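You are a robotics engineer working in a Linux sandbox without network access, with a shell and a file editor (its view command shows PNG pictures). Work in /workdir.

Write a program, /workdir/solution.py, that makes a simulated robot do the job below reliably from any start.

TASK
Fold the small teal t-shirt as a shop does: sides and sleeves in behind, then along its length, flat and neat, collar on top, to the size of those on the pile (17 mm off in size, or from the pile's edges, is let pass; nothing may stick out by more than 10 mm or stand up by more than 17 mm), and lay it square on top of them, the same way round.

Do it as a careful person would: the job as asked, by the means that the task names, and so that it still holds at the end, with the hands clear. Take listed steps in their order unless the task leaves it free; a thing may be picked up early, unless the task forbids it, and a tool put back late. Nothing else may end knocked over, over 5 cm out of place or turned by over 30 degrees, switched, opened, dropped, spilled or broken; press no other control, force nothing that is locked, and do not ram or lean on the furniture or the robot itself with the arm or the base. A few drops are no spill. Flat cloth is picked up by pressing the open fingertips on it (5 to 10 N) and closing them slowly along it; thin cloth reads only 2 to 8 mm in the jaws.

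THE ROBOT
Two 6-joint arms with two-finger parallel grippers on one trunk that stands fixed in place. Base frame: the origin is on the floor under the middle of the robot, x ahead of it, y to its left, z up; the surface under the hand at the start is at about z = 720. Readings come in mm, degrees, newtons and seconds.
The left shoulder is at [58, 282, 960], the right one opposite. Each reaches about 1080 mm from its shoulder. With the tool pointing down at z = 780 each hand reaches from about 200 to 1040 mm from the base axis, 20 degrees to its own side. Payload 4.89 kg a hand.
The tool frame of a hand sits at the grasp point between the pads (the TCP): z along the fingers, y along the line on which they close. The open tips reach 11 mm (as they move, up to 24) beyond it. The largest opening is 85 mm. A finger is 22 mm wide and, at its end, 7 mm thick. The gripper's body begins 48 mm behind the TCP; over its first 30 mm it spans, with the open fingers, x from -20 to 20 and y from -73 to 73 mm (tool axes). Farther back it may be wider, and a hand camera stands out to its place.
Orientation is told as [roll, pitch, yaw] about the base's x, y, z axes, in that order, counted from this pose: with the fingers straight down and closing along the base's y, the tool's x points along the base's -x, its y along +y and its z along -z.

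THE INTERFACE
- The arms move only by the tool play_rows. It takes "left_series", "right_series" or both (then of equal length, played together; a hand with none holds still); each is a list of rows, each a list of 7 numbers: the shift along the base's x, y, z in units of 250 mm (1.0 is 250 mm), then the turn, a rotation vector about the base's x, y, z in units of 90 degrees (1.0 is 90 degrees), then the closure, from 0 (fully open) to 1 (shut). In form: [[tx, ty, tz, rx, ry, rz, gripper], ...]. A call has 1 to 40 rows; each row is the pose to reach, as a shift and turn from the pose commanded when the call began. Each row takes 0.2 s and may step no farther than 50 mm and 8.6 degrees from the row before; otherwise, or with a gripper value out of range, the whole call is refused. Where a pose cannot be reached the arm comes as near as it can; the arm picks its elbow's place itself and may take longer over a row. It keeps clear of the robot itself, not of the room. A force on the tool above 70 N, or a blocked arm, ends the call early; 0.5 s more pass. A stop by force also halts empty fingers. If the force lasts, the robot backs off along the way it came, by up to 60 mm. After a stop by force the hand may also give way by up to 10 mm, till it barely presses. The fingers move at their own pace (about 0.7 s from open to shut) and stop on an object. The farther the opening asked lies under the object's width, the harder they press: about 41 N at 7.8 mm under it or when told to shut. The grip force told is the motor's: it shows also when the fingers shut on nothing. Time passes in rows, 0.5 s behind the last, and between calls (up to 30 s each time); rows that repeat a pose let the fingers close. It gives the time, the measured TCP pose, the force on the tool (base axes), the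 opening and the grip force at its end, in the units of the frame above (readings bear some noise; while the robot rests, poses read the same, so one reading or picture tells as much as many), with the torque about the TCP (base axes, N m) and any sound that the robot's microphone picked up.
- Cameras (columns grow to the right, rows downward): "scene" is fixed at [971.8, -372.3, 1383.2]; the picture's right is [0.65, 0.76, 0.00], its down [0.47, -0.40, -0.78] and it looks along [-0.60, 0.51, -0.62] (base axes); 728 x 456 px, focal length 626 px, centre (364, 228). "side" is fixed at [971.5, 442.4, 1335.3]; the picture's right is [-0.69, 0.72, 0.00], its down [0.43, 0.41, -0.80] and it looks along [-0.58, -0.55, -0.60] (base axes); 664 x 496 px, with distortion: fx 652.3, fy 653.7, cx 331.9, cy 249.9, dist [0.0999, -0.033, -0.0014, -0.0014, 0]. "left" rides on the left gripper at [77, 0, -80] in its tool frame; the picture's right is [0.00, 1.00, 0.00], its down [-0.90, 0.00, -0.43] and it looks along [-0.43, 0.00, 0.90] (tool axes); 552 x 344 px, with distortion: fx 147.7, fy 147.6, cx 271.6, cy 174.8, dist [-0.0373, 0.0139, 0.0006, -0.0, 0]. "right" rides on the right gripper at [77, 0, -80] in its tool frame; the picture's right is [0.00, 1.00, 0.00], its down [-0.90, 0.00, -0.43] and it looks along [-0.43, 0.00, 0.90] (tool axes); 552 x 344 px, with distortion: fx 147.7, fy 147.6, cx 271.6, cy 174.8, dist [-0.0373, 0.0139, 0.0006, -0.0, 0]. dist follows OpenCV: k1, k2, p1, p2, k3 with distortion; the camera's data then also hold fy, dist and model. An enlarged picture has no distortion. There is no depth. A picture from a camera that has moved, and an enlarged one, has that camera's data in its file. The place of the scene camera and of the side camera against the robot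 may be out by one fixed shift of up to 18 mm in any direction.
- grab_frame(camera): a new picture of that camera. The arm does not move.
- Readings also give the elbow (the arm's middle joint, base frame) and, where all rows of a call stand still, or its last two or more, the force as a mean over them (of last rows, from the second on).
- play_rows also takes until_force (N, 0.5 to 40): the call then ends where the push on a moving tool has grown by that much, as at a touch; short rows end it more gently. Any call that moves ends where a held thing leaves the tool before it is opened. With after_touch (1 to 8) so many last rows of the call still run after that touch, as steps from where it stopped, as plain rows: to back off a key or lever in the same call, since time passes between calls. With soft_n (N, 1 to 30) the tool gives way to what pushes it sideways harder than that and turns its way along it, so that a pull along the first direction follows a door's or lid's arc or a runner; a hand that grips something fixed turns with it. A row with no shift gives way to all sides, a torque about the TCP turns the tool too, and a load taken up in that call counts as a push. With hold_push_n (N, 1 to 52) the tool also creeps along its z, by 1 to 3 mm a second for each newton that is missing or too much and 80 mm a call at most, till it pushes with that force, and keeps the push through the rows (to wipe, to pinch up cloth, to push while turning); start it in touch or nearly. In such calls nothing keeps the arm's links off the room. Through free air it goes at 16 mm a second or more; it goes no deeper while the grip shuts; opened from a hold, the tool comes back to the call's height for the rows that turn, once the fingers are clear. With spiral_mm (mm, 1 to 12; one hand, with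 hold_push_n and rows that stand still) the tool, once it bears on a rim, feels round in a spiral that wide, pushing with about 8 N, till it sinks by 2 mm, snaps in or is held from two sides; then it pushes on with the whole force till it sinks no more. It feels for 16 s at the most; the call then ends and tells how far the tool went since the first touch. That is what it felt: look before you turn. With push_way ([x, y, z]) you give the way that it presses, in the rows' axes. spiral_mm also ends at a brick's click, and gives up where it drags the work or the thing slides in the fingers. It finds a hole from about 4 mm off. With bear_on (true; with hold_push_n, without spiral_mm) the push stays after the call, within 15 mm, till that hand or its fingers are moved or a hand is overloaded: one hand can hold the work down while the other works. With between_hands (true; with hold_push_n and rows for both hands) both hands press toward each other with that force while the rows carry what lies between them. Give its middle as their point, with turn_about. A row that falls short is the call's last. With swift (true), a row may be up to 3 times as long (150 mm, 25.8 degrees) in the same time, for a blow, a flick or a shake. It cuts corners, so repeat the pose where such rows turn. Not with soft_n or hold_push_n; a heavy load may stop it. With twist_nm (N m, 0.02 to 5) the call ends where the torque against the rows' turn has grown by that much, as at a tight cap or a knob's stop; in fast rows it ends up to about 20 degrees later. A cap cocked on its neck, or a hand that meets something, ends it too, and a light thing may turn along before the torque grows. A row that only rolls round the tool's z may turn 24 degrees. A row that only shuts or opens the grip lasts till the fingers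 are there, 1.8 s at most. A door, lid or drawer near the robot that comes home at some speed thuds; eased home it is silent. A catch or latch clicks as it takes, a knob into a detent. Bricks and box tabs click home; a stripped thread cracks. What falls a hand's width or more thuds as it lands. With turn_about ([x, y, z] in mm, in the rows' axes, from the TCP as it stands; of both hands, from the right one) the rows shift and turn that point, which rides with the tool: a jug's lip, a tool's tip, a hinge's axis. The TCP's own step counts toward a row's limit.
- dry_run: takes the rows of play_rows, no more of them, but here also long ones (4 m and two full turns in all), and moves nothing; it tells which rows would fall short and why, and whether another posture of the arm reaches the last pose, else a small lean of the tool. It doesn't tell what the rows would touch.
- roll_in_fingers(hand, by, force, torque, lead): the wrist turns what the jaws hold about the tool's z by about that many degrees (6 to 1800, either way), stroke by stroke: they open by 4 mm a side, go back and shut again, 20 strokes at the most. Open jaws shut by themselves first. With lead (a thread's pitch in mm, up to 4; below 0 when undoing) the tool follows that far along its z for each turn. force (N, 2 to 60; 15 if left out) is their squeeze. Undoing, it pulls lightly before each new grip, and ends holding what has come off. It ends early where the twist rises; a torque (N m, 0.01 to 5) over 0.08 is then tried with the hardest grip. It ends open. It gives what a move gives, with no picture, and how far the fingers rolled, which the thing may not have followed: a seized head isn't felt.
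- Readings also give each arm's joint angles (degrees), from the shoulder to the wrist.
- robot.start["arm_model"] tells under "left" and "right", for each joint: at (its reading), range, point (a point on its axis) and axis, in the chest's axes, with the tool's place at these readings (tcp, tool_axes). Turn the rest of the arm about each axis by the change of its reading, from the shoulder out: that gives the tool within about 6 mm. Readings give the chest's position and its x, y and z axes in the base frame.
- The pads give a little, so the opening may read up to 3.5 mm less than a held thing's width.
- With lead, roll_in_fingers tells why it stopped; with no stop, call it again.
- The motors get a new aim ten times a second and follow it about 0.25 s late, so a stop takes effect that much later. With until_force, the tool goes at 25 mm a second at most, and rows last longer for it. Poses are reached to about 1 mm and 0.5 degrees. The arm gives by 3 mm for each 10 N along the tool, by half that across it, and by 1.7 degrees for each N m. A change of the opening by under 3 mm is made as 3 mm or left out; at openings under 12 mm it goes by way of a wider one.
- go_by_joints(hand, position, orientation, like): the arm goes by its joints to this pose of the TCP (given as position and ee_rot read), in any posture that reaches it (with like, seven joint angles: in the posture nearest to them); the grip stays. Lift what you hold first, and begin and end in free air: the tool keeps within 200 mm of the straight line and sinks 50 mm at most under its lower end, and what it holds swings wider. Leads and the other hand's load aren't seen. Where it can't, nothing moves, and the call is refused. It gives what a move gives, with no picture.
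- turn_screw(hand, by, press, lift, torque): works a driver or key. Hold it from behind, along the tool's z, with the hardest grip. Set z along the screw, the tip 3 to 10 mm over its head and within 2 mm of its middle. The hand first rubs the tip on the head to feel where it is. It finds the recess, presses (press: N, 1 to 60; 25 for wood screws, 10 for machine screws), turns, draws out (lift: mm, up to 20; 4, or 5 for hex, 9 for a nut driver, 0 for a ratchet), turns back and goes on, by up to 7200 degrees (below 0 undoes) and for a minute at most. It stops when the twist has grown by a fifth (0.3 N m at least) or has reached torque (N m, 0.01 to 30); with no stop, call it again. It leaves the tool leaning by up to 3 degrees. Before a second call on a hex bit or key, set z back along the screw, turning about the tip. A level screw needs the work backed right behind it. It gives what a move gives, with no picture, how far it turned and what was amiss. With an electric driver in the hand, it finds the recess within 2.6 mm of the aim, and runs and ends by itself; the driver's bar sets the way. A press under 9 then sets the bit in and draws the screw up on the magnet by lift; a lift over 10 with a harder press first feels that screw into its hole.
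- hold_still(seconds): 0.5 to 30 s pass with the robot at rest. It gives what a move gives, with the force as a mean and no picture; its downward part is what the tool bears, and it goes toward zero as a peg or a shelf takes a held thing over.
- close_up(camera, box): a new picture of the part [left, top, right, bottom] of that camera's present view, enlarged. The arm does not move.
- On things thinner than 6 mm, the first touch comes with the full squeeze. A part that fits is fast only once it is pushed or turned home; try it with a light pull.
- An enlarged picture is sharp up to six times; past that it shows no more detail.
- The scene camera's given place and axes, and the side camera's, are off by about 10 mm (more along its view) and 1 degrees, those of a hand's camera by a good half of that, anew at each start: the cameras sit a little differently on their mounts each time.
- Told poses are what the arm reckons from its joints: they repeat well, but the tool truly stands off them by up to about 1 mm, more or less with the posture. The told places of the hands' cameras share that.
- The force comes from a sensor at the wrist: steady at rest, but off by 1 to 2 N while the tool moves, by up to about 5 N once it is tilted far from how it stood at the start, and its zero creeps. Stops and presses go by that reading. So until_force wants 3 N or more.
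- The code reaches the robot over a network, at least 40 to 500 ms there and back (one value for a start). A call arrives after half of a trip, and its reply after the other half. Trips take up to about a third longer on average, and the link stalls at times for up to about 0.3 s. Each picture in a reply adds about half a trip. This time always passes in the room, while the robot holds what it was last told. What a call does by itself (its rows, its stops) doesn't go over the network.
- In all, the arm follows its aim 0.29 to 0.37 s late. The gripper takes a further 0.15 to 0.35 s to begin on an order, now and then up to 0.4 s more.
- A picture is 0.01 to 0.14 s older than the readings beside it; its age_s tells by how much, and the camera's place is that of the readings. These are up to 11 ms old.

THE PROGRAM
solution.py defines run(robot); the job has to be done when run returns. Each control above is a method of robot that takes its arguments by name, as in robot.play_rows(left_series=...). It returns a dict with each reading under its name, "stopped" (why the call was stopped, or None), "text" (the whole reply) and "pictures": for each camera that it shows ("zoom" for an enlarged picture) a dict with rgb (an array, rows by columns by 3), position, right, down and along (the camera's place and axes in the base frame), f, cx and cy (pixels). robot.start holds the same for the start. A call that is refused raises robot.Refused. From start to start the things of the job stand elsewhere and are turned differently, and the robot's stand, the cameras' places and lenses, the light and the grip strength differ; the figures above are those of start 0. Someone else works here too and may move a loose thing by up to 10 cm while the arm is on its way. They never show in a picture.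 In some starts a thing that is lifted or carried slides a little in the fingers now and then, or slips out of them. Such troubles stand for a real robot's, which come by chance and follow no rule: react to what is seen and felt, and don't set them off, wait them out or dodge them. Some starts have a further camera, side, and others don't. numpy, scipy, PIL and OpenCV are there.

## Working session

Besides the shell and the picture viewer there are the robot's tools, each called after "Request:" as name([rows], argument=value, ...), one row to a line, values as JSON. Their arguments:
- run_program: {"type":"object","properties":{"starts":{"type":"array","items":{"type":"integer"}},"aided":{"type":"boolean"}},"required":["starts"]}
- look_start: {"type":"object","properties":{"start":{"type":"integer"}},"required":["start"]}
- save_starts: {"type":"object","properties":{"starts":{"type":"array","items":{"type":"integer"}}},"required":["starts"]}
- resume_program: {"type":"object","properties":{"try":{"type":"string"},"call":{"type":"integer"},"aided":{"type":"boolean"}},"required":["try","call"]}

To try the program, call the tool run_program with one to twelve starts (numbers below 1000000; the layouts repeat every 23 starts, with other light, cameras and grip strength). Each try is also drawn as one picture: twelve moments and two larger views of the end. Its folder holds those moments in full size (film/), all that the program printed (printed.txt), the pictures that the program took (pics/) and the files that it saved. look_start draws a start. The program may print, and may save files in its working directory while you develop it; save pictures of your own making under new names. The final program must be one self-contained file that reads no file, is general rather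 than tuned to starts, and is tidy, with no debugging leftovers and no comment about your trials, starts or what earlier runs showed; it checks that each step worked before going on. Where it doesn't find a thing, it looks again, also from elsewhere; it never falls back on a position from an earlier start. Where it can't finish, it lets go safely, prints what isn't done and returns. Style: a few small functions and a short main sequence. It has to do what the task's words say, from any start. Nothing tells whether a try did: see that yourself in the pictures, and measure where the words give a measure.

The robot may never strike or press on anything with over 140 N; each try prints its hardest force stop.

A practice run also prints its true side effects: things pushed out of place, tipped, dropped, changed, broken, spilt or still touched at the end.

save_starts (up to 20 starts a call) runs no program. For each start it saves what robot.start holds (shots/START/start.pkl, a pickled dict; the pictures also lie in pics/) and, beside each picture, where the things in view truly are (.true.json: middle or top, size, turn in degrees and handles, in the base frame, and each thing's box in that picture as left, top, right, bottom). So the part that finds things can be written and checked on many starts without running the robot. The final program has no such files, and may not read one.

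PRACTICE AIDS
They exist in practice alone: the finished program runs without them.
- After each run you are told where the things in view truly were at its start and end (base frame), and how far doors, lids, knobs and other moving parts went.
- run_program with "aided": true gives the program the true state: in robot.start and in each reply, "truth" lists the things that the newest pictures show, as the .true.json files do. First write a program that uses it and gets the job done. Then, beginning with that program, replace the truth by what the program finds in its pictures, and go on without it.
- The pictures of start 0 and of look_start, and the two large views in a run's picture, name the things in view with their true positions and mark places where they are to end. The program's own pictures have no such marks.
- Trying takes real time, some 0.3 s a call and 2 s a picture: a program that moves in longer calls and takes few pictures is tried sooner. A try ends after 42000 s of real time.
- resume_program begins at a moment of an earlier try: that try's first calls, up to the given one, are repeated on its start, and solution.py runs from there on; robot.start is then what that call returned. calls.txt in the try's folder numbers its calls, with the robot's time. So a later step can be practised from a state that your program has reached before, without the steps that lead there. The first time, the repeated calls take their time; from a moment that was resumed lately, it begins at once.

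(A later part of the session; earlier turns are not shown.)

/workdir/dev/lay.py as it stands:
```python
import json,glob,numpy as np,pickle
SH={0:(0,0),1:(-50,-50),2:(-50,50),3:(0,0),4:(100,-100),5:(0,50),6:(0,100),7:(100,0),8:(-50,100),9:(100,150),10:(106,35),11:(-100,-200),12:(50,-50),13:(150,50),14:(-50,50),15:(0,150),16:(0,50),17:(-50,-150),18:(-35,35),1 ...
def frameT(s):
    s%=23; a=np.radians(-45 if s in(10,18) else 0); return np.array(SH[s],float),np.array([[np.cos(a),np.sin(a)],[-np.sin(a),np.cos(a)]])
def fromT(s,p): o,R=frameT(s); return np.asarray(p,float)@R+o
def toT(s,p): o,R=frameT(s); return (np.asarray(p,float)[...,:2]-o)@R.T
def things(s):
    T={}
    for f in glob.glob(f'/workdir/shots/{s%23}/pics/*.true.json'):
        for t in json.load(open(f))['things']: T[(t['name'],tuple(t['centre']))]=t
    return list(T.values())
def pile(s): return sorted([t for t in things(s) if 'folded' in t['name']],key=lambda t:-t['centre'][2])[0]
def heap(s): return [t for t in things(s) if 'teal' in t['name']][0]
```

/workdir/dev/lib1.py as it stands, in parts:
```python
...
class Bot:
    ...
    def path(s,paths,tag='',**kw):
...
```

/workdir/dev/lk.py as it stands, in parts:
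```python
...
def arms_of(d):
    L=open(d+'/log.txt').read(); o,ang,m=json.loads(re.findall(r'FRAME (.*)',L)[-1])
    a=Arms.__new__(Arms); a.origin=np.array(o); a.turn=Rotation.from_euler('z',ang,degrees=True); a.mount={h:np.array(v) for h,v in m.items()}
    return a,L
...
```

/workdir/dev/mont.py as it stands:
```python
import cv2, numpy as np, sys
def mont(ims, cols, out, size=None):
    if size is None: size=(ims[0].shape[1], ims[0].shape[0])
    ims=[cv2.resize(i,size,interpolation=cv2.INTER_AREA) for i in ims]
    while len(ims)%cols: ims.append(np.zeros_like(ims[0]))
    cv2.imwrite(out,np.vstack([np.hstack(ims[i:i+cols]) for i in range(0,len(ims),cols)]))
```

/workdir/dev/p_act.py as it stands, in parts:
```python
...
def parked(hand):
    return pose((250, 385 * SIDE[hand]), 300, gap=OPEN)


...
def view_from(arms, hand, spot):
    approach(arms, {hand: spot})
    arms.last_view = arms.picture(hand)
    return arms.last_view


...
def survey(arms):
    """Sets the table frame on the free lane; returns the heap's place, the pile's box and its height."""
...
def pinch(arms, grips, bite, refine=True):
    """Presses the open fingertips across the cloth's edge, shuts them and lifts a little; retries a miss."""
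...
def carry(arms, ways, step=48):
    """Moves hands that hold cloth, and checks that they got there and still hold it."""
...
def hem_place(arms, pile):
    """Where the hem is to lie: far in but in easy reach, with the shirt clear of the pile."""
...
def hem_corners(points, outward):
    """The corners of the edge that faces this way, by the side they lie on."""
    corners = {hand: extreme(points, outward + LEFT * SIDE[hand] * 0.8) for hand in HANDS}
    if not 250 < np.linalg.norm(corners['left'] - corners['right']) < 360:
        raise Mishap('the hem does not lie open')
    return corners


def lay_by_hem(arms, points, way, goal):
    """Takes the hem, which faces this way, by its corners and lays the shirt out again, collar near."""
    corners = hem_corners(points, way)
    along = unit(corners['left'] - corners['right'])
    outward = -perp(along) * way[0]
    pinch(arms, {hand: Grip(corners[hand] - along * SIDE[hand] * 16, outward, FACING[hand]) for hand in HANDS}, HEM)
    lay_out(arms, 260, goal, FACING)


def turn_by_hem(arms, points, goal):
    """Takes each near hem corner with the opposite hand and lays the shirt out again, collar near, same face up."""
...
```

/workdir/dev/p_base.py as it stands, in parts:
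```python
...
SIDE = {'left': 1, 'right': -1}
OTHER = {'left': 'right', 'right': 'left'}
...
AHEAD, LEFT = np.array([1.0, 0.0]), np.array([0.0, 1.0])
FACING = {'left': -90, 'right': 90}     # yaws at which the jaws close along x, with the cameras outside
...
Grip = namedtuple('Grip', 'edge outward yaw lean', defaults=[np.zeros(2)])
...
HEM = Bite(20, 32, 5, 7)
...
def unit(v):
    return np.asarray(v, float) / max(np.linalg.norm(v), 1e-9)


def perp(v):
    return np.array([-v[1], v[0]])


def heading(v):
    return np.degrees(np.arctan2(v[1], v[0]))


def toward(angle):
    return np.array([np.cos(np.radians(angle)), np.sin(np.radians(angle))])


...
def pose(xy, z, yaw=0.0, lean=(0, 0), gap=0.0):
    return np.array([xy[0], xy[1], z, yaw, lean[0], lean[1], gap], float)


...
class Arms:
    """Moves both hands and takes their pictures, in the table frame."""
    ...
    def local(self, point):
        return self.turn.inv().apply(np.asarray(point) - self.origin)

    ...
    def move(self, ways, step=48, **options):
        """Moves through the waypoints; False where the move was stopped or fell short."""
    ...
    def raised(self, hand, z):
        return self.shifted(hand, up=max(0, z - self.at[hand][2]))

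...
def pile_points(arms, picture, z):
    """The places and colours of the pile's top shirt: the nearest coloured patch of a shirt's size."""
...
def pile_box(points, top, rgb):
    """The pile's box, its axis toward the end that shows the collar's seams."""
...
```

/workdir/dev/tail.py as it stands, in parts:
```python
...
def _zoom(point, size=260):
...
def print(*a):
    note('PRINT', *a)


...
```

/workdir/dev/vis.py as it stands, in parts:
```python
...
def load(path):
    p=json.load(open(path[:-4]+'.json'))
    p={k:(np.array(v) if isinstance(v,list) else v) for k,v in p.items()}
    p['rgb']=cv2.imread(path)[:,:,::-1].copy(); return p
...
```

```bash
cd /workdir/dev && cat lk.py | head -40; cat mock2.py; cat mockall.sh
```

```text
import sys,re,glob,json,os
from p_base import *
from vis import load
from mont import mont
import pickle
def arms_of(d):
    L=open(d+'/log.txt').read(); o,ang,m=json.loads(re.findall(r'FRAME (.*)',L)[-1])
    a=Arms.__new__(Arms); a.origin=np.array(o); a.turn=Rotation.from_euler('z',ang,degrees=True); a.mount={h:np.array(v) for h,v in m.items()}
    return a,L
def pics(d,pat='look>view_from'):
    a,L=arms_of(d); Z=sorted(glob.glob(d+'/pics/*_zoom.png')); C=re.findall(r'^(\d+) close_up (\w+) (.*)$',L,re.M)
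    Z=Z[len(Z)-len(C):]
    return a,[(int(n),who,f,h) for (n,h,who),f in zip(C,Z) if re.search(pat,who)]
def tile(a,f,h,centre=(220,0),half=(300,300),res=2,z=6,label='',step=100):
    rgb,grid=top_view(a,dict(load(f),hand=h),z,centre,half,res); g=rgb[is_teal(rgb)]
    im=np.clip(rgb*(150/np.percentile(g[:,1],70) if len(g)>50 else 1),0,255).astype(np.uint8)
    if step:
        im[np.abs((grid[:,0,0]+res/2)%step)<res,::6]=255; im[::6,np.abs((grid[0,:,1]+res/2)%step)<res]=255
    im=im[::-1,::-1,::-1].copy(); cv2.putText(im,label,(2,im.shape[0]-4),0,.4,(0,255,255)); return im
if __name__=='__main__':
    run=sys.argv[1]; idx=[int(i) for i in sys.argv[2].split(',')]; res=float(sys.argv[3]); cols=int(sys.argv[4]); S=sys.argv[5:] or sorted([d.split('start')[1] for d in glob.glob(f'../runs/{run}_start*')],key=int)
    ims=[]
    for s in S:
        a,P=pics(f'../runs/{run}_start{s}')
        for i in idx:
            ims.append(tile(a,P[i][2],P[i][3],res=res,label=f's{s} #{P[i][0]}') if -len(P)<=i<len(P) else np.zeros((10,10,3),np.uint8))
    mont(ims,cols,'v.png',(int(600/res),)*2)
import sys,os,pickle,numpy as np,cv2,importlib.util
from scipy.spatial.transform import Rotation as Rot
import lay
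os.chdir('/tmp')
class Refused(Exception): pass
SD={'left':1,'right':-1}
def links(hand,tcp,M):
    back=M[:,2]; s=SD[hand]; base=np.array([60,420*s,960.]); wrist=tcp+242*back; d=wrist-base
    a=np.arctan2(d[1],d[0])+s*np.arcsin(min(1,134/np.hypot(d[0],d[1])))
    f=np.array([np.cos(a),np.sin(a),0]); across=np.array([-np.sin(a),np.cos(a),0]); link=np.cross(across,back); link/=np.linalg.norm(link)
    w2=wrist-100*link; w1=w2+s*127*across; u,v=(w1-base)@f,w1[2]-960; D=np.hypot(u,v)
    b=np.arctan2(v,u)+np.arccos(np.clip((425**2+D*D-392**2)/(2*425*D),-1,1)); el=base+425*(np.cos(b)*f+[0,0,np.sin(b)]); inn=-s*across
    j6=np.degrees(np.arctan2(-link@M[:,1],link@M[:,0]))
    return [(base+138*inn,el+138*inn),(el,el+160*inn),(el+7*inn,w1),(w1,w2+20*inn),(w2-20*link,wrist),(wrist+20*back,tcp+100*back),(tcp+100*back,tcp+20*back),(tcp+100*back,tcp+85*back-80*M[:,0])],817-D,j6,D
RAD=np.array([62,66,52,50,48,45,28,18])
def pts(L): t=np.linspace(0,1,10)[:,None]; return np.array([a+(b-a)*t for a,b in L])
class Mock:
    Refused=Refused
    def __init__(s,n):
        s.n=n; s.start=pickle.load(open(f'/workdir/shots/{n%23}/start.pkl','rb')); s.t=0; s.k=0; s.warn=[]
        s.p={h:np.array(s.start[h+'_position'],float) for h in SD}; s.R={h:Rot.from_euler('xyz',s.start[h+'_ee_rot'],degrees=True) for h in SD}; s.g={h:0 for h in SD}
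    def rep(s,text=''):
        r={'t':s.t,'stopped':None,'text':text,'pictures':{'zoom':{}}}
        for h in s.p: r.update({h+'_position':s.p[h].tolist(),h+'_ee_rot':s.R[h].as_euler('xyz',degrees=True).tolist(),h+'_force':[0,0,5*(s.p[h][2]<760)],h+'_grip_width':round(max(3,85*(1-s.g[h])),1)})
        return r
    def go(s,S,dry,kw):
        p0=dict(s.p); R0=dict(s.R); p=dict(p0); R=dict(R0); n=len(next(iter(S.values()))); W={}
        assert n<=40 and all(len(v)==n for v in S.values())
        def w(k,v,i): W[k]=min(W.get(k,(1e9,)),(round(v),i))
        for i in range(n if 'until_force' not in kw else min(n,5 if len(S)==2 else 11)):
            for h,v in S.items():
                q=p0[h]+np.array(v[i][:3])*250; Q=Rot.from_rotvec(np.array(v[i][3:6])*np.pi/2)*R0[h]
                if np.linalg.norm(q-p[h])>50 or np.degrees((Q*R[h].inv()).magnitude())>8.6 or not 0<=v[i][6]<=1: w('REFUSED',0,i)
                p[h],R[h]=q,Q
                if not dry: s.g[h]=v[i][6]
            L={h:links(h,p[h],R[h].as_matrix()) for h in SD}; P={h:pts(L[h][0]) for h in SD}
            for h in S:
                if L[h][1]<1: w('short '+h,L[h][1],i)
                if L[h][3]<125: w('short near '+h,L[h][3],i)
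                if abs(L[h][2])>172: w('J6 '+h,-abs(L[h][2]),i)
                T=lay.toT(s.n,P[h]); c=np.where(T[...,0]>385-RAD[:,None],T[...,1]+560-RAD[:,None],1e3)
                if c.min()<20: w(f'wall {h} {c.min(1).argmin()}',c.min(),i)
                c=P[h][3:,:,0]-130-RAD[3:,None]+1e3*(np.abs(P[h][3:,:,1])>300)
                if c.min()<20: w('chest '+h,c.min(),i)
            D=np.linalg.norm(P['left'][:,None,:,None]-P['right'][None,:,None,:],axis=4).min((2,3))-RAD[:,None]-RAD[None]
            if D.min()<18: w('arms%d%d'%np.unravel_index(D.argmin(),D.shape),D.min(),i)
        if not dry:
            s.p,s.R=p,R; s.t+=n*.2+.5
            if W:
                import inspect
                s.warn.append((s.k,'>'.join(f.function for f in inspect.stack()[3:8][::-1] if f.function not in('move','carry','run','_run','g','call','<lambda>','carried','laid','turned')),W))
        return W
    def play_rows(s,left_series=None,right_series=None,**kw):
        s.k+=1; s.go({h:v for h,v in(('left',left_series),('right',right_series)) if v},False,kw); return dict(s.rep(),stopped='force' if 'until_force' in kw else None)
    def dry_run(s,left_series=None,right_series=None):
        s.k+=1; W=s.go({h:v for h,v in(('left',left_series),('right',right_series)) if v},True,{})
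        return s.rep('short' if any(k.startswith(('short','chest')) or k.startswith('arms') and v[0]<5 for k,v in W.items()) else '')
    def close_up(s,camera,box): s.k+=1; return s.rep()
    def grab_frame(s,camera): s.k+=1; return dict(s.rep(),pictures={camera:{}})
    def hold_still(s,seconds): s.k+=1; return s.rep()
OUT=np.array([(158,0),(158,250),(198,242),(243,325),(125,385),(50,425),(0,415)],float); OUT=np.vstack([OUT,(OUT*[-1,1])[::-1][1:]])
def fill(poly,res=2):
    lo=poly.min(0)-4; m=np.zeros(((np.ptp(poly,axis=0)+8)/res).astype(int)[::-1],np.uint8); cv2.fillPoly(m,[((poly-lo)/res).round().astype(np.int32)],1)
    return np.argwhere(m)[:,::-1]*res+lo
TPL=fill(OUT)
def setup(n):
    spec=importlib.util.spec_from_file_location('sol','/workdir/solution.py'); S=importlib.util.module_from_spec(spec); spec.loader.exec_module(S)
    m=Mock(n); hp=lay.heap(n); pl=lay.pile(n); st={'pts':fill(np.array(hp['corners'])[:,:2]),'lays':0}
    A=lambda:S._ARMS[0]
    loc=lambda p:A().local(np.c_[p,np.zeros(len(p))])[:,:2]
    glo=lambda p:(A().turn.apply(np.c_[p,np.zeros(len(p))])+A().origin)[:,:2]
    def shirt_points(arms,picture,z=6,centre=(250,0),half=(480,640),res=2):
        p=loc(st['pts']); p=p[(np.abs(p-centre)<half).all(1)]; return p if len(p)>50 else None
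    def find_edge(arms,pictures,heap):
        h=lay.toT(n,glo(heap[None])[0]); e=loc(np.array([lay.fromT(n,(430,h[1])),lay.fromT(n,(530,h[1]))])); return e[0],S.heading(e[1]-e[0])
    def pile():
        c=loc(np.array([pl['centre'][:2],pl['centre'][:2]+S.toward(pl['yaw']+90)])); ax=c[1]-c[0]; return S.Box(c[0],ax*np.sign(ax[0]),229,189)
    S.shirt_points=shirt_points; S.find_edge=find_edge; S.calibrate=lambda *a:None; S.pile_points=lambda *a:[pile().centre[None]]; S.pile_box=lambda *a:pile(); S.shows_print=lambda *a:False; S.lies_flat=lambda *a:True; S.lies_smooth=lambda *a:True; S.check_result=lambda *a:None; S.hem_corners=lambda points,outward:{h:S.extreme(points,outward+S.LEFT*SD[h]*.8) for h in SD}
    S.pile_height=lambda *a:62
    S.table_end=lambda arms,*a:loc(np.array([lay.fromT(n,(600,-480))]))[0,1]
    S.left_bound=lambda arms,*a:loc(np.array([lay.fromT(n,(600,404))]))[0,1]
    def wrap(name,f):
        g0=getattr(S,name); setattr(S,name,lambda *a,**k:f(g0,*a,**k))
    def laid(f,arms,*a,**k):
        r=f(arms,*a,**k); st['lays']+=1; st['lane']=a[1][1]; x=arms.at['left'][0]
        st['pts']=glo(np.c_[x+10-TPL[:,1]*1.035,TPL[:,0]+a[1][1]] if abs(arms.at['left'][3]-arms.at['right'][3])<90 else np.c_[x-390+TPL[:,1],TPL[:,0]]); return r
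    wrap('hang_and_lay',laid)
    def turned(f,arms,targets,*a,**k):
        h=list(targets)[0]; a0=np.mean([arms.at[h][:2] for h in targets],0); b=np.mean([t[:2] for t in targets.values()],0); r=f(arms,targets,*a,**k); p=loc(st['pts'])
        nrm=np.array([0,SD[h]]) if len(targets)==1 else np.array([1,0]); d=p@nrm-(93+SD[h]*st['lane'] if len(targets)==1 else (a0+b)[0]/2)
        if len(targets)==1 and a0[0]>250: d=d*(p[:,0]>a0[0]-60)
        st['pts']=glo(p-2*np.maximum(d,0)[:,None]*nrm); return r
    wrap('turn_over',turned)
    def slid(f,arms,p,h,shift):
        pl['centre']=np.array(pl['centre'],float); pl['centre'][:2]=glo((p.centre+shift)[None])[0]; return f(arms,p,h,shift)
    wrap('slide_pile',slid)
    return S,m,st,loc
if __name__=='__main__':
    for n in map(int,sys.argv[1:]):
        if os.path.exists('log.txt'): os.remove('log.txt')
        S,m,st,loc=setup(n); S.run(m); log=open('log.txt').read()
        print('==',n,'t %.0f calls %d'%(m.t,m.k),'origin',lay.toT(n,S._ARMS[0].origin).round(),'packet',np.ptp(loc(st['pts']),axis=0).round(),[l[5:] for l in log.split('\n') if 'hem_place' in l or '= hold' in l or 'PRINT' in l],log[log.index('Traceback'):][-250:].replace('\n',' ') if 'Traceback' in log else '')
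        for w in m.warn: print('  ',*w)
#!/bin/bash
cd /workdir/dev
one(){ python3 - $1 <<'P'
import sys,os
n=sys.argv[1]
sys.path.insert(0,'/workdir/dev')
src=open('/workdir/dev/mock2.py').read().replace("os.chdir('/tmp')","os.makedirs('/tmp/mk%s',exist_ok=True); os.chdir('/tmp/mk%s')"%(n,n))
exec(compile(src,'mock2','exec'),{'__name__':'__main__'})
P
}
export -f one
echo "$@" | tr ' ' '\n' | OMP_NUM_THREADS=1 xargs -P2 -I{} bash -c 'one {} > /tmp/mock_{}.txt 2>&1'
for s in "$@"; do cat /tmp/mock_$s.txt; done
```

```bash
cd /workdir/runs && for d in 01[6-9]_start* 02*_start*; do s=${d#*start}; L=$((s%23)); f=$(grep -m1 -E "turn_by_hem>pinch(>touch_down)? [lr]\[" $d/log.txt | sed -E 's/.*pinch(>touch_down)? //' | cut -c1-32); n=$(grep -E "turn_by_hem" $d/log.txt | grep -c "short by"); echo "$L $d $f short=$n"; done | sort -n | awk '{printf "%s\n",$0}' | grep -v "short=0" ; echo; for d in 01[6-9]_start* 02*_start*; do s=${d#*start}; L=$((s%23)); f=$(grep -m1 -E "turn_by_hem>pinch(>touch_down)? [lr]\[" $d/log.txt | sed -E 's/.*pinch(>touch_down)? //' | cut -c1-1); echo -n "$L:$f "; done | tr ' ' '\n' | sort -n | uniq -c | awk '{printf "%s×%s ",$2,$1}'
```

```text
7 016_start7 l[250 320 300 0 0 0] F[-0.4 0.2  short=1
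13 016_start13 l[250 320 301 0 0 0] F[-0.6 0.1  short=1
13 020_start13 r[160 168 2 86 8 32] F[-0.4 -1.8 short=1
13 024_start59 r[155 176 2 91 5 38] F[-0.7 -1.7 short=8
20 018_start20 r[143 160 2 92 4 14] F[-0.8 -0.1 short=1

0:r×2 1:r×4 2:l×1 2:r×4 3:r×2 4:r×4 5:r×2 6:r×3 7:l×1 7:r×3 8:l×1 8:r×5 9:×1 9:r×4 11:×1 11:l×3 11:r×2 12:l×2 12:r×2 13:l×1 13:r×5 14:l×1 14:r×3 15:r×5 16:l×1 16:r×3 17:l×1 17:r×3 18:r×5 19:l×3 19:r×4 20:l×1 20:r×5 21:l×1 21:r×3 22:l×1 22:r×3 
```

```bash
cd /workdir/dev && time ./mockall.sh $(seq 0 22) 2>&1 | cut -c1-230
```

```text
== 0 t 227 calls 132 origin [430. 108.] packet [229. 186.] ['hem_place (450, -10)', 'hold -1 45 0 -14 66 0', 'hold -1 45 0 -14 66 0'] 
== 1 t 224 calls 140 origin [430. 134.] packet [229. 186.] ['hem_place (480, 0)', 'hold -10 45 0 -20 66 0', 'hold -10 45 0 -20 66 0'] 
   113 fold>fold_length>let_go {'chest left': (18, 3)}
   114 fold_length>look>view_from>approach {'chest left': (18, 0)}
== 2 t 225 calls 138 origin [430.  95.] packet [229. 186.] ['hem_place (470, 0)', 'hold -4 45 0 -14 66 0', 'hold -4 45 0 -14 66 0'] 
   111 fold>fold_length>let_go {'chest left': (18, 1)}
   112 fold_length>look>view_from>approach {'chest left': (18, 0)}
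== 3 t 226 calls 134 origin [430.  94.] packet [229. 186.] ['hem_place (450, 0)', 'hold -4 45 0 -14 66 0', 'hold -4 45 0 -14 66 0'] 
== 4 t 228 calls 133 origin [430. 134.] packet [229. 186.] ['hem_place (430, 0)', 'hold 5 45 0 -29 78 0', 'hold 5 45 0 -29 78 0'] 
   47 spread>turn_by_hem>view_from>approach {'arms54': (14, 13)}
== 5 t 227 calls 133 origin [430. 134.] packet [229. 186.] ['hem_place (430, -30)', 'hold 5 45 0 -8 66 0', 'hold 5 45 0 -8 66 0'] 
   107 fold>fold_length>let_go {'chest left': (19, 1)}
   108 fold_length>look>view_from>approach {'chest left': (19, 0)}
== 6 t 230 calls 134 origin [430. 134.] packet [229. 186.] ['hem_place (430, -20)', 'hold -1 45 0 -11 66 0', 'hold -1 45 0 -11 66 0'] 
   116 stack>stack {'wall right 1': (18, 13)}
   123 pat>pat {'wall right 1': (18, 0)}
== 7 t 231 calls 133 origin [430. 134.] packet [229. 186.] ['hem_place (410, -10)', 'hold 5 45 0 -14 66 0', 'hold 5 45 0 -14 66 0'] 
== 8 t 229 calls 134 origin [430. 123.] packet [229. 186.] ['hem_place (430, -10)', 'hold -16 45 0 -26 66 0', 'hold -16 45 0 -26 66 0'] 
   106 turn_over {'chest left': (18, 16)}
   107 fold>fold_length>let_go {'chest left': (13, 3)}
   108 fold_length>look>view_from>approach {'chest left': (16, 0)}
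   116 stack>stack {'wall right 1': (15, 15)}
   121 pat>pat {'wall right 1': (13, 5)}
   122 pat>pat {'wall right 1': (14, 2)}
   123 pat>pat {'wall right 1': (16, 0)}
   127 pat>_stereo>view_from>approach {'wall right 1': (13, 3)}
   129 pat>_stereo>view_from>approach {'wall right 1': (13, 0)}
== 9 t 253 calls 141 origin [430. 125.] packet [229. 186.] ['hem_place (390, -90)', 'hold -10 45 23 -24 66 0', 'hold -10 45 6 -20 66 0'] 
   134 pat>_stereo>view_from>approach {'wall right 1': (8, 4)}
   136 pat>_stereo>view_from>approach {'wall right 1': (11, 1)}
== 10 t 32 calls 19 origin [430. 116.] packet [228. 199.] [' Not done: the arms do not both reach far enough over the table to fold the shirt'] 
== 11 t 235 calls 151 origin [430. 134.] packet [229. 186.] ['hem_place (480, 0)', 'hold 5 45 0 -29 78 49', 'hold 5 45 0 -29 78 7'] 
   118 fold>fold_length>let_go {'chest right': (15, 2)}
   119 fold_length>look>view_from>approach {'chest right': (18, 0)}
== 12 t 229 calls 134 origin [430. 122.] packet [229. 186.] ['hem_place (430, -40)', 'hold -7 45 0 -17 66 0', 'hold -7 45 0 -17 66 0'] 
== 13 t 243 calls 141 origin [430. 134.] packet [229. 186.] ['hem_place (380, -70)', 'hold -15 45 23 -25 66 0', 'hold -15 45 9 -25 66 0'] 
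   123 stack>stack {'arms53': (14, 32)}
   126 stack>stack>let_go {'arms53': (11, 2)}
   127 pat>pat {'arms53': (18, 0)}
== 14 t 227 calls 138 origin [430. 113.] packet [229. 186.] ['hem_place (470, -10)', 'hold -10 45 0 -20 66 0', 'hold -10 45 0 -20 66 0'] 
   111 fold>fold_length>let_go {'chest left': (17, 1)}
   112 fold_length>look>view_from>approach {'chest left': (18, 0)}
== 15 t 254 calls 141 origin [430. 134.] packet [229. 186.] ['hem_place (420, 0)', 'hold -6 45 58 -16 66 0', 'hold -6 45 35 -16 66 0'] 
   21 open_up>take_heap>pinch>approach {'arms43': (13, 20)}
   24 hang_and_lay {'arms43': (16, 4)}
   40 spread>look>view_from>approach {'wall right 1': (16, 8)}
   113 bring_in_reach>slid>slide_pile {'wall right 1': (17, 2)}
   114 bring_in_reach>slid>slide_pile {'wall right 1': (14, 3)}
   115 bring_in_reach>slid>slide_pile {'wall right 1': (15, 0)}
   123 stack>stack {'wall right 1': (15, 19)}
   128 pat>pat {'wall right 1': (15, 6)}
   129 pat>pat {'wall right 1': (15, 5)}
   130 pat>pat {'wall right 1': (13, 0)}
   134 pat>_stereo>view_from>approach {'wall right 1': (17, 3)}
   136 pat>_stereo>view_from>approach {'wall right 1': (17, 0)}
== 16 t 228 calls 134 origin [430. 134.] packet [229. 186.] ['hem_place (430, -20)', 'hold -16 45 0 -26 66 0', 'hold -16 45 0 -26 66 0'] 
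   107 fold>fold_length>let_go {'chest left': (18, 1)}
   108 fold_length>look>view_from>approach {'chest left': (18, 0)}
== 17 t 223 calls 140 origin [430. 134.] packet [229. 186.] ['hem_place (410, 0)', 'hold 5 45 0 -11 66 0', 'hold 5 45 0 -11 66 0'] 
   51 spread>turn_by_hem>view_from>approach {'arms45': (17, 13)}
   112 turn_over {'chest right': (18, 14)}
   113 fold>fold_length>let_go {'chest right': (17, 5)}
   114 fold_length>look>view_from>approach {'chest right': (17, 0)}
== 18 t 262 calls 154 origin [430. 134.] packet [229. 186.] ['hem_place (360, 0)', 'hold 5 3 0 -26 78 65', 'hold 5 3 0 -26 78 23'] 
   24 hang_and_lay {'chest right': (16, 10)}
   25 open_up>hang_and_lay {'chest right': (15, 2)}
   31 hang_and_lay {'chest right': (18, 0)}
   39 hang_and_lay {'chest right': (18, 16)}
   40 lay_out>hang_and_lay {'chest right': (14, 1)}
   62 hang_and_lay {'chest right': (14, 4)}
   63 lay_out>hang_and_lay {'chest right': (14, 4)}
   69 hang_and_lay {'chest right': (14, 0)}
   118 turn_over {'chest right': (13, 11)}
   119 fold>fold_length>let_go {'chest right': (17, 1)}
   120 fold_length>look>view_from>approach {'chest right': (19, 0)}
   139 stack>stack>let_go {'arms60': (16, 5)}
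== 19 t 237 calls 141 origin [430. 100.] packet [229. 186.] ['hem_place (480, 0)', 'hold -4 45 0 -29 78 42', 'hold 5 45 0 -29 78 0'] 
   47 spread>turn_by_hem>view_from>approach {'arms35': (17, 12), 'arms45': (13, 13)}
== 20 t 232 calls 134 origin [430. 134.] packet [229. 186.] ['hem_place (390, 0)', 'hold 5 45 0 -5 66 0', 'hold 5 45 0 -5 66 0'] 
== 21 t 222 calls 139 origin [430. 134.] packet [229. 186.] ['hem_place (480, 0)', 'hold 5 45 0 -8 66 0', 'hold 5 45 0 -8 66 0'] 
   112 fold>fold_length>let_go {'chest left': (18, 3)}
   113 fold_length>look>view_from>approach {'chest left': (18, 0)}
== 22 t 226 calls 134 origin [430.  98.] packet [229. 186.] ['hem_place (430, -10)', 'hold -7 45 0 -17 66 0', 'hold -7 45 0 -17 66 0'] 
   47 spread>turn_by_hem>view_from>approach {'arms54': (17, 13)}
real	1m16.142s
user	2m28.089s
sys	0m2.383s
```

```bash
cd /workdir/runs && for d in 02*_start* 01[89]_start*; do s=${d#*start}; L=$((s%23)); f=$(grep -m1 "= hem_corners" $d/log.txt | tr -d '()[]{},:' | sed "s/'left'//; s/'right'//; s/= hem_corners//; s/array//g"); [ -n "$f" ] && echo "$L $f"; done | sort -n | awk '{printf "%s:(%d %d|%d %d) ", $1,$2,$3,$4,$5}'; echo; grep -E "turn_by_hem" 020_start13/log.txt 018_start20/log.txt 023_start36/log.txt | grep -v close_up | cut -c1-250
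```

```text
0:(144 160|154 -146) 1:(148 158|136 -150) 1:(152 160|136 -150) 1:(154 158|134 -148) 2:(142 170|152 -138) 2:(154 162|138 -148) 2:(166 174|140 -130) 3:(162 158|136 -154) 4:(142 162|142 -146) 4:(154 158|138 -152) 4:(174 200|156 -108) 5:(150 164|140 -146) 6:(150 160|136 -150) 6:(152 160|134 -152) 7:(142 152|134 -158) 7:(144 164|144 -146) 7:(154 164|140 -150) 8:(142 158|150 -156) 8:(148 168|146 -142) 8:(152 170|138 -142) 8:(154 158|138 -144) 8:(182 188|144 -120) 9:(132 138|130 -174) 9:(142 150|134 -158) 9:(156 160|136 -154) 11:(144 168|146 -144) 11:(152 158|138 -154) 11:(154 170|136 -142) 11:(164 178|138 -134) 11:(190 198|148 -114) 12:(118 134|144 -172) 12:(146 154|136 -158) 12:(154 168|136 -144) 13:(150 186|154 -120) 13:(152 158|132 -152) 13:(156 162|134 -152) 13:(158 178|134 -136) 14:(126 142|138 -166) 14:(128 170|150 -144) 14:(150 162|138 -148) 15:(124 148|146 -162) 15:(136 148|132 -160) 15:(142 176|156 -134) 15:(150 172|136 -140) 15:(162 166|132 -142) 16:(144 154|138 -154) 16:(148 156|140 -152) 16:(154 178|140 -130) 17:(148 170|140 -138) 17:(154 162|140 -146) 17:(160 160|136 -152) 18:(142 162|136 -148) 18:(144 166|148 -142) 18:(146 160|138 -146) 18:(162 192|146 -120) 19:(138 160|144 -150) 19:(140 164|136 -146) 19:(144 170|148 -140) 19:(150 166|136 -144) 19:(160 168|140 -146) 20:(140 170|150 -140) 20:(142 164|140 -144) 20:(152 162|138 -148) 20:(162 178|136 -132) 20:(170 180|138 -128) 21:(134 138|134 -174) 21:(134 144|134 -168) 21:(156 160|140 -152) 22:(144 166|154 -144) 22:(150 164|138 -144) 22:(152 160|140 -150) 
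020_start13/log.txt:42 [2276s t=94.4] spread>turn_by_hem>pinch>approach l[250 385 300 0 0 0] F[0.2 0.6 0.3] w85.0 r[160 168 110 86 8 32] F[-0.1 -0.6 -0.6] w32.5  
020_start13/log.txt:44 [2295s t=96.3] spread>turn_by_hem>pinch r[160 168 2 86 8 32] F[-0.4 -1.8 3.4] w32.5  
020_start13/log.txt:45 [2360s t=98.6] spread>turn_by_hem>pinch r[160 168 17 86 8 32] F[0.5 -1.2 -1.2] w2.8  
020_start13/log.txt:46 [2520s t=103.8] spread>turn_by_hem r[363 -134 121 1 19 10] F[0.2 0.2 -1.1] w2.4  
020_start13/log.txt:47 [2627s t=107.5] spread>turn_by_hem>view_from>approach l[141 -105 159 85 0 0] F[-0.4 0.2 0.6] w31.8  ['left hand out of reach, approached as far as the arm can: row 14 (row 14: the arm would meet the other arm; short by 33.0 mm 
020_start13/log.txt:49 [2683s t=109.4] spread>turn_by_hem>pinch>approach l[140 -125 109 85 5 0] F[0.2 0.6 -0.1] w31.8  
020_start13/log.txt:51 [2741s t=111.3] spread>turn_by_hem>pinch l[140 -126 2 85 5 0] F[-0.9 1.0 5.6] w31.8  
020_start13/log.txt:52 [2810s t=113.4] spread>turn_by_hem>pinch l[139 -126 16 85 5 0] F[0.2 0.7 -0.3] w2.4  
020_start13/log.txt:53 [3008s t=120.2] spread>turn_by_hem l[252 -15 450 -90 8 -3] F[-0.3 0.3 -0.4] w2.1 r[250 -244 450 -90 13 6] F[-0.2 -0.4 -1.0] w2.4  
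020_start13/log.txt:55 [3154s t=125.7] spread>turn_by_hem>lay_out>hang_and_lay l[1 90 450 -90 0 0] F[-0.4 -2.5 -0.2] w2.1 r[0 -211 450 -90 0 0] F[-0.7 2.4 -0.1] w2.4 stopped in row 10 (left hand): the force on the tool changed 
020_start13/log.txt:58 [3389s t=135.6] spread>turn_by_hem>lay_out>let_go l[423 89 158 -90 12 -4] F[-0.3 0.3 0.1] w31.8 r[423 -208 158 -90 23 17] F[-0.1 -0.1 -1.4] w32.5  
018_start20/log.txt:42 [3239s t=110.8] spread>turn_by_hem>pinch>approach l[249 386 300 0 0 0] F[0.5 -0.4 0.2] w85.3 r[144 160 110 92 5 15] F[-0.5 -0.2 0.0] w32.0  
018_start20/log.txt:44 [3274s t=113.5] spread>turn_by_hem>pinch r[143 160 2 92 4 14] F[-0.8 -0.1 6.0] w32.3  
018_start20/log.txt:45 [3364s t=116.2] spread>turn_by_hem>pinch r[142 160 16 92 4 14] F[0.3 -0.4 0.0] w2.7  
018_start20/log.txt:46 [3478s t=120.9] spread>turn_by_hem r[379 -113 120 7 14 8] F[0.1 0.4 0.2] w2.4  
018_start20/log.txt:47 [3625s t=125.7] spread>turn_by_hem>view_from>approach l[151 -131 153 89 0 0] F[0.1 0.4 -0.2] w32.0  ['left hand out of reach, approached as far as the arm can: row 14 (row 14: the arm would meet the other arm; short by 9.0 mm a
018_start20/log.txt:49 [3751s t=129.2] spread>turn_by_hem>pinch>approach l[151 -131 110 92 5 0] F[0.0 0.3 -0.1] w32.0  
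018_start20/log.txt:51 [3848s t=131.9] spread>turn_by_hem>pinch l[151 -131 2 92 5 0] F[-0.6 0.1 5.7] w32.3  
018_start20/log.txt:52 [3918s t=134.2] spread>turn_by_hem>pinch l[151 -131 16 92 5 0] F[0.4 0.3 -0.5] w2.0  
018_start20/log.txt:53 [4084s t=140.9] spread>turn_by_hem l[264 -7 450 -90 2 -1] F[-0.3 -0.3 -1.2] w2.0 r[265 -236 450 -90 9 5] F[0.1 0.4 -0.4] w2.4  
018_start20/log.txt:55 [4210s t=147.2] spread>turn_by_hem>lay_out>hang_and_lay l[1 130 450 -90 0 0] F[0.3 -2.9 -0.8] w2.0 r[1 -171 450 -90 0 0] F[-0.2 2.4 -0.1] w2.4 stopped in row 10 (right hand): the force on the tool change 
018_start20/log.txt:58 [4403s t=157.8] spread>turn_by_hem>lay_out>let_go l[424 129 158 -90 1 -2] F[0.1 0.0 -0.4] w32.0 r[423 -168 158 -90 16 15] F[0.5 -0.2 -0.4] w32.3  
023_start36/log.txt:42 [2436s t=110.6] fold>spread>turn_by_hem>pinch>approach l[251 385 300 0 0 0] F[-0.1 0.1 -0.1] w85.2 r[159 151 109 86 7 27] F[-1.2 -0.9 0.1] w32.4  
023_start36/log.txt:44 [2475s t=113.3] fold>spread>turn_by_hem>pinch r[160 151 2 86 7 27] F[-1.5 -1.6 3.6] w32.4  
023_start36/log.txt:45 [2606s t=116.5] fold>spread>turn_by_hem>pinch r[159 151 17 86 7 27] F[-1.2 -0.8 0.0] w3.2  
023_start36/log.txt:46 [2845s t=122.0] fold>spread>turn_by_hem r[364 -149 121 1 17 9] F[-1.1 -0.1 -0.2] w3.2  
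023_start36/log.txt:47 [2991s t=126.1] fold>spread>turn_by_hem>view_from>approach l[134 -152 150 90 0 0] F[0.3 0.3 0.4] w31.6  
023_start36/log.txt:49 [3082s t=128.6] fold>spread>turn_by_hem>pinch>approach l[138 -140 110 86 5 0] F[0.0 0.1 0.5] w31.6  
023_start36/log.txt:51 [3190s t=131.3] fold>spread>turn_by_hem>pinch l[136 -141 1 86 5 0] F[-0.8 0.7 4.1] w31.6  
023_start36/log.txt:52 [3303s t=134.2] fold>spread>turn_by_hem>pinch l[135 -140 16 86 5 0] F[0.3 -0.1 0.2] w2.4  
023_start36/log.txt:53 [3509s t=141.1] fold>spread>turn_by_hem l[250 -29 450 -90 9 -3] F[0.2 0.7 -0.4] w2.4 r[248 -260 451 -90 13 6] F[-0.5 -0.5 -0.7] w2.8  
023_start36/log.txt:55 [3666s t=147.3] spread>turn_by_hem>lay_out>hang_and_lay l[0 91 450 -90 0 0] F[0.5 -1.9 -0.3] w2.4 r[0 -211 450 -90 0 0] F[-0.4 1.1 0.0] w2.8 stopped in row 10 (right hand): the force on the tool change 
023_start36/log.txt:58 [3904s t=157.9] fold>spread>turn_by_hem>lay_out>let_go l[423 88 158 -90 12 -4] F[0.4 0.4 0.1] w32.4 r[423 -208 158 -89 23 17] F[-0.7 -0.9 -0.5] w31.6  
```

```bash
cd /workdir/dev && cat > tb.py <<'P'
import sys,os,copy
sys.path.insert(0,'/workdir/dev')
src=open('/workdir/dev/mock2.py').read().replace("os.chdir('/tmp')","os.makedirs('/tmp/tb%d',exist_ok=True); os.chdir('/tmp/tb%d')"%(os.getpid(),os.getpid())).replace("D.min()<18","D.min()<60")
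G={'__name__':'m'}; exec(compile(src,'mock2','exec'),G)
import numpy as np
for n in map(int,sys.argv[1:]):
    S,m,st,loc=G['setup'](n)
    S.note=lambda *a:None
    arms=S.Arms(m); heap,pile,h=S.survey(arms)
    try: goal=S.hem_place(arms,pile)
    except Exception: goal=(360,0)
    S.lay_out=lambda *a:None; S.seen_closely=lambda a,h,g:g
    out=[]
    for cl,cr in [((150,160),(138,-150)),((150,186),(154,-120)),((185,200),(150,-108)),((120,135),(140,-174))]:
        arms.at={h:np.r_[arms.at[h][:6],85] for h in S.HANDS}
        arms.move({h:[arms.raised(h,300),S.parked(h)] for h in S.HANDS}); m.warn.clear()
        C={'left':np.array(cl,float),'right':np.array(cr,float)}
        S.hem_corners=lambda *a:C; S.shirt_points=lambda *a,**k:None
        try: S.turn_by_hem(arms,None,goal)
        except Exception as e: out.append(str(e))
        w=[(v[0],k,who.split('>')[-1][:8]) for _,who,W in m.warn for k,v in W.items()]
        out.append((min([x for x in w if x[1].startswith('arms')],default=None),[x for x in w if not x[1].startswith('arms')][:1]))
    print(n,*[str(o).replace("'",'').replace(', []','').replace(',','') for o in out],flush=True)
P
(OMP_NUM_THREADS=1 python3 tb.py $(seq 0 11) > /tmp/a.txt 2>&1 & OMP_NUM_THREADS=1 python3 tb.py $(seq 12 22) > /tmp/b.txt 2>&1; wait; cat /tmp/a.txt /tmp/b.txt)
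```

```text
0 ((25 arms43 turn_by_)) ((25 arms54 approach)) ((27 arms43 turn_by_)) ((21 arms54 approach))
1 ((25 arms43 turn_by_)) ((25 arms54 approach)) ((27 arms43 turn_by_)) ((20 arms54 approach))
2 ((29 arms43 turn_by_)) ((30 arms54 approach)) ((31 arms43 turn_by_)) ((24 arms54 approach))
3 ((24 arms43 turn_by_)) ((25 arms54 approach)) ((26 arms43 turn_by_)) ((20 arms54 approach))
4 ((8 arms44 turn_by_)) ((-4 arms44 turn_by_)) ((-2 arms44 turn_by_)) ((13 arms44 turn_by_))
5 ((30 arms43 turn_by_)) ((20 arms43 turn_by_)) ((23 arms43 turn_by_)) ((25 arms54 approach))
6 ((24 arms43 turn_by_)) ((14 arms43 turn_by_)) ((15 arms43 turn_by_)) ((27 arms43 turn_by_))
7 ((-4 arms43 turn_by_)) ((-16 arms53 approach)) ((-13 arms53 turn_by_)) ((-5 arms54 approach))
8 ((34 arms43 turn_by_)) ((34 arms43 turn_by_)) ((35 arms43 turn_by_)) ((29 arms54 approach))
9 ((-10 arms53 approach)) ((-26 arms74 approach)) the right hand does not reach the cloth (None) ((-29 arms53 approach))
10 ((42 arms54 approach)) ((48 arms44 approach)) ((50 arms54 approach)) ((41 arms44 approach))
11 ((22 arms45 approach)) ((21 arms44 turn_by_)) ((14 arms44 turn_by_)) ((26 arms34 turn_by_))
12 ((21 arms44 turn_by_)) ((17 arms44 turn_by_)) ((20 arms43 turn_by_)) ((18 arms54 approach))
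13 ((-29 arms53 approach)) ((-35 arms53 approach)) ((-13 arms53 turn_by_)) ((-43 arms53 approach))
14 ((30 arms43 turn_by_)) ((31 arms54 approach)) ((32 arms43 turn_by_)) ((25 arms54 approach))
15 ((17 arms43 turn_by_)) ((4 arms53 approach)) ((15 arms53 turn_by_)) ((16 arms53 approach))
16 ((30 arms43 turn_by_)) ((20 arms43 turn_by_)) ((23 arms43 turn_by_)) ((25 arms54 approach))
17 ((15 arms44 turn_by_)) ((18 arms44 turn_by_)) ((18 arms44 turn_by_)) ((20 arms44 turn_by_))
18 ((18 arms54 approach)) ((24 arms54 approach)) ((24 arms43 turn_by_)) ((-6 arms44 approach))
19 ((16 arms44 turn_by_)) ((19 arms44 turn_by_)) ((19 arms44 turn_by_)) ((17 arms44 turn_by_))
20 ((-9 arms53 turn_by_)) ((-25 arms53 approach)) ((-12 arms53 turn_by_)) ((-15 arms54 approach))
21 ((25 arms43 turn_by_)) ((25 arms54 approach)) ((27 arms43 turn_by_)) ((20 arms54 approach))
22 ((19 arms44 turn_by_)) ((20 arms44 turn_by_)) ((22 arms44 turn_by_)) ((12 arms44 turn_by_))
```

```bash
cd /workdir/dev && cat > tb2.py <<'P'
import sys,os,copy,itertools
sys.path.insert(0,'/workdir/dev')
src=open('/workdir/dev/mock2.py').read().replace("os.chdir('/tmp')","os.makedirs('/tmp/tb%d',exist_ok=True); os.chdir('/tmp/tb%d')"%(os.getpid(),os.getpid())).replace("D.min()<18","D.min()<90")
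G={'__name__':'m'}; exec(compile(src,'mock2','exec'),G)
import numpy as np
CODE='''
def turn_by_hem(arms, points, goal, first, slant, slant1, end):
    corners = hem_corners(points, -AHEAD)
    outward = perp(unit(corners['left'] - corners['right']))
    second, side = OTHER[first], SIDE[first]
    inward = perp(outward) * -side
    pinch(arms, {first: Grip(corners[second] + inward * 16, outward, FACING[first])}, HEM)
    yaw, bearing = arms.at[first][3], heading(-inward)
    lean = LEFT * side * slant
    lean1 = -LEFT * side * slant1
    carry(arms, {first: [pose(corners[first] + toward(bearing + side * angle) * radius, z, yaw + side * angle, lean1)
                         for angle, radius, z in [(12, 265, 70), (45, 230, 130), (end, 230, 120)]]})
    view_from(arms, second, pose(corners[first], 150, FACING[first], lean, gap=32))
    corner = corners[first]
    pinch(arms, {second: Grip(corner - inward * 16, outward, FACING[first], lean)}, HEM)
    middle = (arms.at[first][:2] + arms.at[second][:2]) / 2
    carry(arms, {hand: [pose(middle + toward(side * angle) * radius, z, side * yaw, tilt * (angle == 0))
                        for angle, z, yaw in [(0, 200, first_yaw), (45, 380, 45), (90, 450, 90)]]
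                 for hand, radius, first_yaw, tilt in [(first, 115, 0, lean1), (second, -115, -40, lean)]})
'''
for n in map(int,sys.argv[1:]):
    S,m,st,loc=G['setup'](n)
    S.note=lambda *a:None
    exec(CODE,S.__dict__)
    arms=S.Arms(m); heap,pile,h=S.survey(arms)
    S.lay_out=lambda *a:None; S.seen_closely=lambda a,h,g:g
    out=[]
    for first,slant,slant1,end in [('right',0,0,85),('right',15,0,85),('right',25,0,85),('right',15,15,85),('left',0,0,85),('left',15,0,85),('left',15,15,85)]:
        worst=(99,'');other=set()
        for cl,cr in [((150,186),(154,-120)),((120,135),(140,-174))]:
            arms.at={h:np.r_[arms.at[h][:6],85] for h in S.HANDS}
            arms.move({h:[arms.raised(h,300),S.parked(h)] for h in S.HANDS}); m.warn.clear()
            C={'left':np.array(cl,float),'right':np.array(cr,float)}
            S.hem_corners=lambda *a:C
            try: S.turn_by_hem(arms,None,None,first,slant,slant1,end)
            except Exception as e: other.add(str(e)[-12:])
            for _,who,W in m.warn:
                for k,v in W.items():
                    if k.startswith('arms'): worst=min(worst,(v[0],k[4:]+who.split('>')[-1][0]))
                    else: other.add(k)
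        out.append('%4d %s%s'%(*worst,list(other) or ''))
    print('%2d'%n,*out,flush=True)
P
(OMP_NUM_THREADS=1 python3 tb2.py 0 4 6 7 9 10 > /tmp/a.txt 2>&1 & OMP_NUM_THREADS=1 python3 tb2.py 11 13 15 17 18 20 > /tmp/b.txt 2>&1; wait; cat /tmp/a.txt /tmp/b.txt)
```

```text
 0   21 54a   37 53a   54 53a   62 53a    5 44t   25 45a   53 34t
 4   -4 44t   24 53a   43 53a   56 53a   10 44t   30 45a   62 34t
 6   14 43t   39 53a   62 53a   71 57t   13 45a   25 44t   56 44t
 7  -16 53a   10 53a   28 74a   55 74a   14 45a   32 45a   62 34t
 9  -29 53a  -25 73a   -9 73a   21 73a   46 15t   62 45a   69 13t
10   41 44a   43 53a   55 53a   65 53a  -91 45t['short left']  -80 45a['short left']  -63 47t['short left']
11   10 44t   23 54a   42 54a   49 54a   21 44t   42 35a   70 35a
13  -43 53a  -34 73a  -28 73a    5 73a   11 13a   46 13a   64 13a
15    4 53a   35 53a   46 73a   72 57t   29 45a   26 45a   64 45a
17   13 54a   27 54a   47 54a   54 53a   15 44t   36 45a   64 34t
18   -6 44a   32 54a   50 53a   51 30a  -86 35t  -73 45a  -32 47a
20  -25 53a    7 53a   12 74a   41 73a   27 45a   29 45a   61 45a
```

```bash
cd /workdir/dev && cat > pl.py <<'P'
import sys,re,glob,json
from p_base import *
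from vis import load
from lk import arms_of
import lay
def frames(L): return [json.loads(x) for x in re.findall(r'FRAME (.*)',L)]
for d in sorted(sum([glob.glob(f'../runs/{r}_start*') for r in sys.argv[1].split(',')],[])):
    s=int(d.split('start')[1]); a,L=arms_of(d); F=frames(L)
    o,ang,m=F[2]; a.origin=np.array(o); a.turn=Rotation.from_euler('z',ang,degrees=True); a.mount={h:np.array(v) for h,v in m.items()}
    Z=sorted(glob.glob(d+'/pics/*_zoom.png')); C=re.findall(r'^(\d+) close_up (\w+) (.*)$',L,re.M); Z=Z[len(Z)-len(C):]
    true=a.local(np.r_[lay.pile(s%23)['centre'][:2],720])[:2]
    out=[]
    for (n,h,who),f in list(zip(C,Z))[:11]:
        r=pile_points(a,dict(load(f),hand=h),50)
        if r is None: out.append('   -     '); continue
        b=pile_box(*r); e=np.linalg.norm(b.centre-true)
        out.append('%3d,%3d%s'%(b.length,b.width,'  ' if e<15 else '? ' if e<60 else '!!'))
    print('%3d %2d'%(s,s%23),*out,flush=True)
P
(OMP_NUM_THREADS=1 python3 pl.py 024,022 > /tmp/a.txt 2>&1 & OMP_NUM_THREADS=1 python3 pl.py 023,020 > /tmp/b.txt 2>&1; wait; cat /tmp/a.txt /tmp/b.txt)
```

```text
 26  3    -      227,190      -         -         -      225,190      -         -      227,186   227,190   227,186  
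276  0    -      225,185      -      226,186      -      223,185      -         -      225,185   225,187   225,185  
 28  5    -         -         -      225,184      -         -         -      226,187   226,187   225,189   226,186  
 30  7    -      227,187      -      228,188      -      227,188      -      229,189   228,188   228,189   228,187  
 31  8    -      226,188      -         -         -      226,189      -      224,187   226,185   226,187   226,185  
 32  9    -      225,187      -         -         -      224,188      -         -      226,185   226,188   226,185  
 34 11    -      228,188      -      227,188      -      226,188      -         -      226,186   227,188   227,186  
 35 12    -      228,189      -         -         -      226,190      -      224,189   227,187   225,189   227,188  
 37 14    -      225,186      -      224,186      -         -         -      224,186   226,185   225,189   227,186  
 38 15    -      229,191      -      229,191      -      229,191      -      228,190   230,190   228,191   229,191  
 43 20    -      224,183      -      225,185      -      223,185      -      225,185   225,184   224,187   225,184  
 44 21    -      225,184      -      225,186      -      223,186      -      226,186   227,184   225,188   225,186  
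110 18    -      223,182      -      222,182      -      221,184      -      223,182   223,182   224,186   225,182  
 47  1    -      221,184      -      224,184      -      223,186      -         -         -      222,184   226,184  
 48  2    -      226,184      -      223,186      -         -         -      224,186   226,186   225,186   226,186  
 50  4    -      226,184      -      227,186      -      227,187      -      228,186   228,186   228,188   228,186  
 54  8    -      227,189      -         -         -      226,189      -         -      227,187   227,189   227,187  
 55  9 210,156!! 226,188      -         -         -         -         -         -         -      228,152!!    -     
 57 11    -         -         -      230,188      -      228,190      -         -      229,186   229,190   229,188  
 59 13    -      227,188      -         -         -      226,189      -      225,189   227,187   225,189   227,187  
 61 15    -      227,188      -      227,188      -      225,188      -      227,189   227,187   225,189   227,188  
 65 19    -         -         -      227,188      -      226,188      -         -      228,188   227,190   227,188  
 87 18    -      224,184      -      225,184      -      222,184      -      225,184   225,184   224,186   226,184  
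 89 20    -      226,187      -      228,188      -      226,189      -      228,187   228,187   227,189   227,187  
  1  1    -      227,186      -      227,186      -         -         -      226,186   228,186   228,188   227,186  
 11 11    -         -         -         -         -      226,190      -         -      227,186   227,188   228,186  
 13 13    -      226,188      -         -         -      225,189      -      224,189   226,185   225,188   226,185  
 15 15    -      227,188      -      228,188      -      227,189      -      226,188   228,187   226,189   227,187  
 17 17    -      227,186      -      227,187      -      225,187      -      227,187   227,187   227,188   228,187  
 19 19    -         -         -         -         -      228,186      -      227,188      -         -      228,186  
  2  2    -      225,184      -      223,186      -         -         -      223,186   225,186   225,186   225,186  
 22 22    -      224,179      -         -         -      220,182      -      219,181   223,181   219,181   223,181  
  4  4    -      224,184      -      225,185      -      223,185      -      226,184   225,184   225,186   226,184  
  6  6    -      227,186      -      227,186      -      224,186      -      226,186   226,186   227,188   226,186  
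  8  8    -      227,189      -         -         -      227,189      -         -      228,189   227,189   227,187  
  9  9    -      225,188      -         -         -         -         -         -      226,186   225,188   226,185  
 24  1    -      223,184      -      222,184      -         -         -      221,184   224,184   224,186   225,184  
 25  2    -      224,184      -      222,184      -         -         -      222,184   224,184   224,186   224,184  
 27  4    -      226,184      -      226,185      -      225,186      -      227,186   227,186   227,188   227,186  
 29  6    -      226,186      -      227,188      -      224,186      -      226,186   226,186   227,188   226,186  
 36 13    -      222,184      -         -         -      219,185      -      219,185   222,181   219,186   221,182  
 39 16    -      226,190      -         -         -      225,190      -      226,190   227,188   226,189   227,188  
 40 17    -      227,185      -      227,186      -      226,187      -      227,185   228,186   227,187   227,186  
 41 18    -      223,182      -      222,184      -      221,184      -      224,184   224,184   224,186   225,184  
 42 19    -         -         -      226,186      -      225,184      -         -      226,186   226,188   226,186  
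 45 22    -      225,188      -         -         -      224,188      -      222,188   225,185   225,187   225,186  
 64 18    -      224,184      -      223,184      -      222,184      -      223,184   224,184   225,186   224,184  
 66 20    -      226,185      -      226,187      -      226,187      -      227,186   227,185   226,188   226,185  
```

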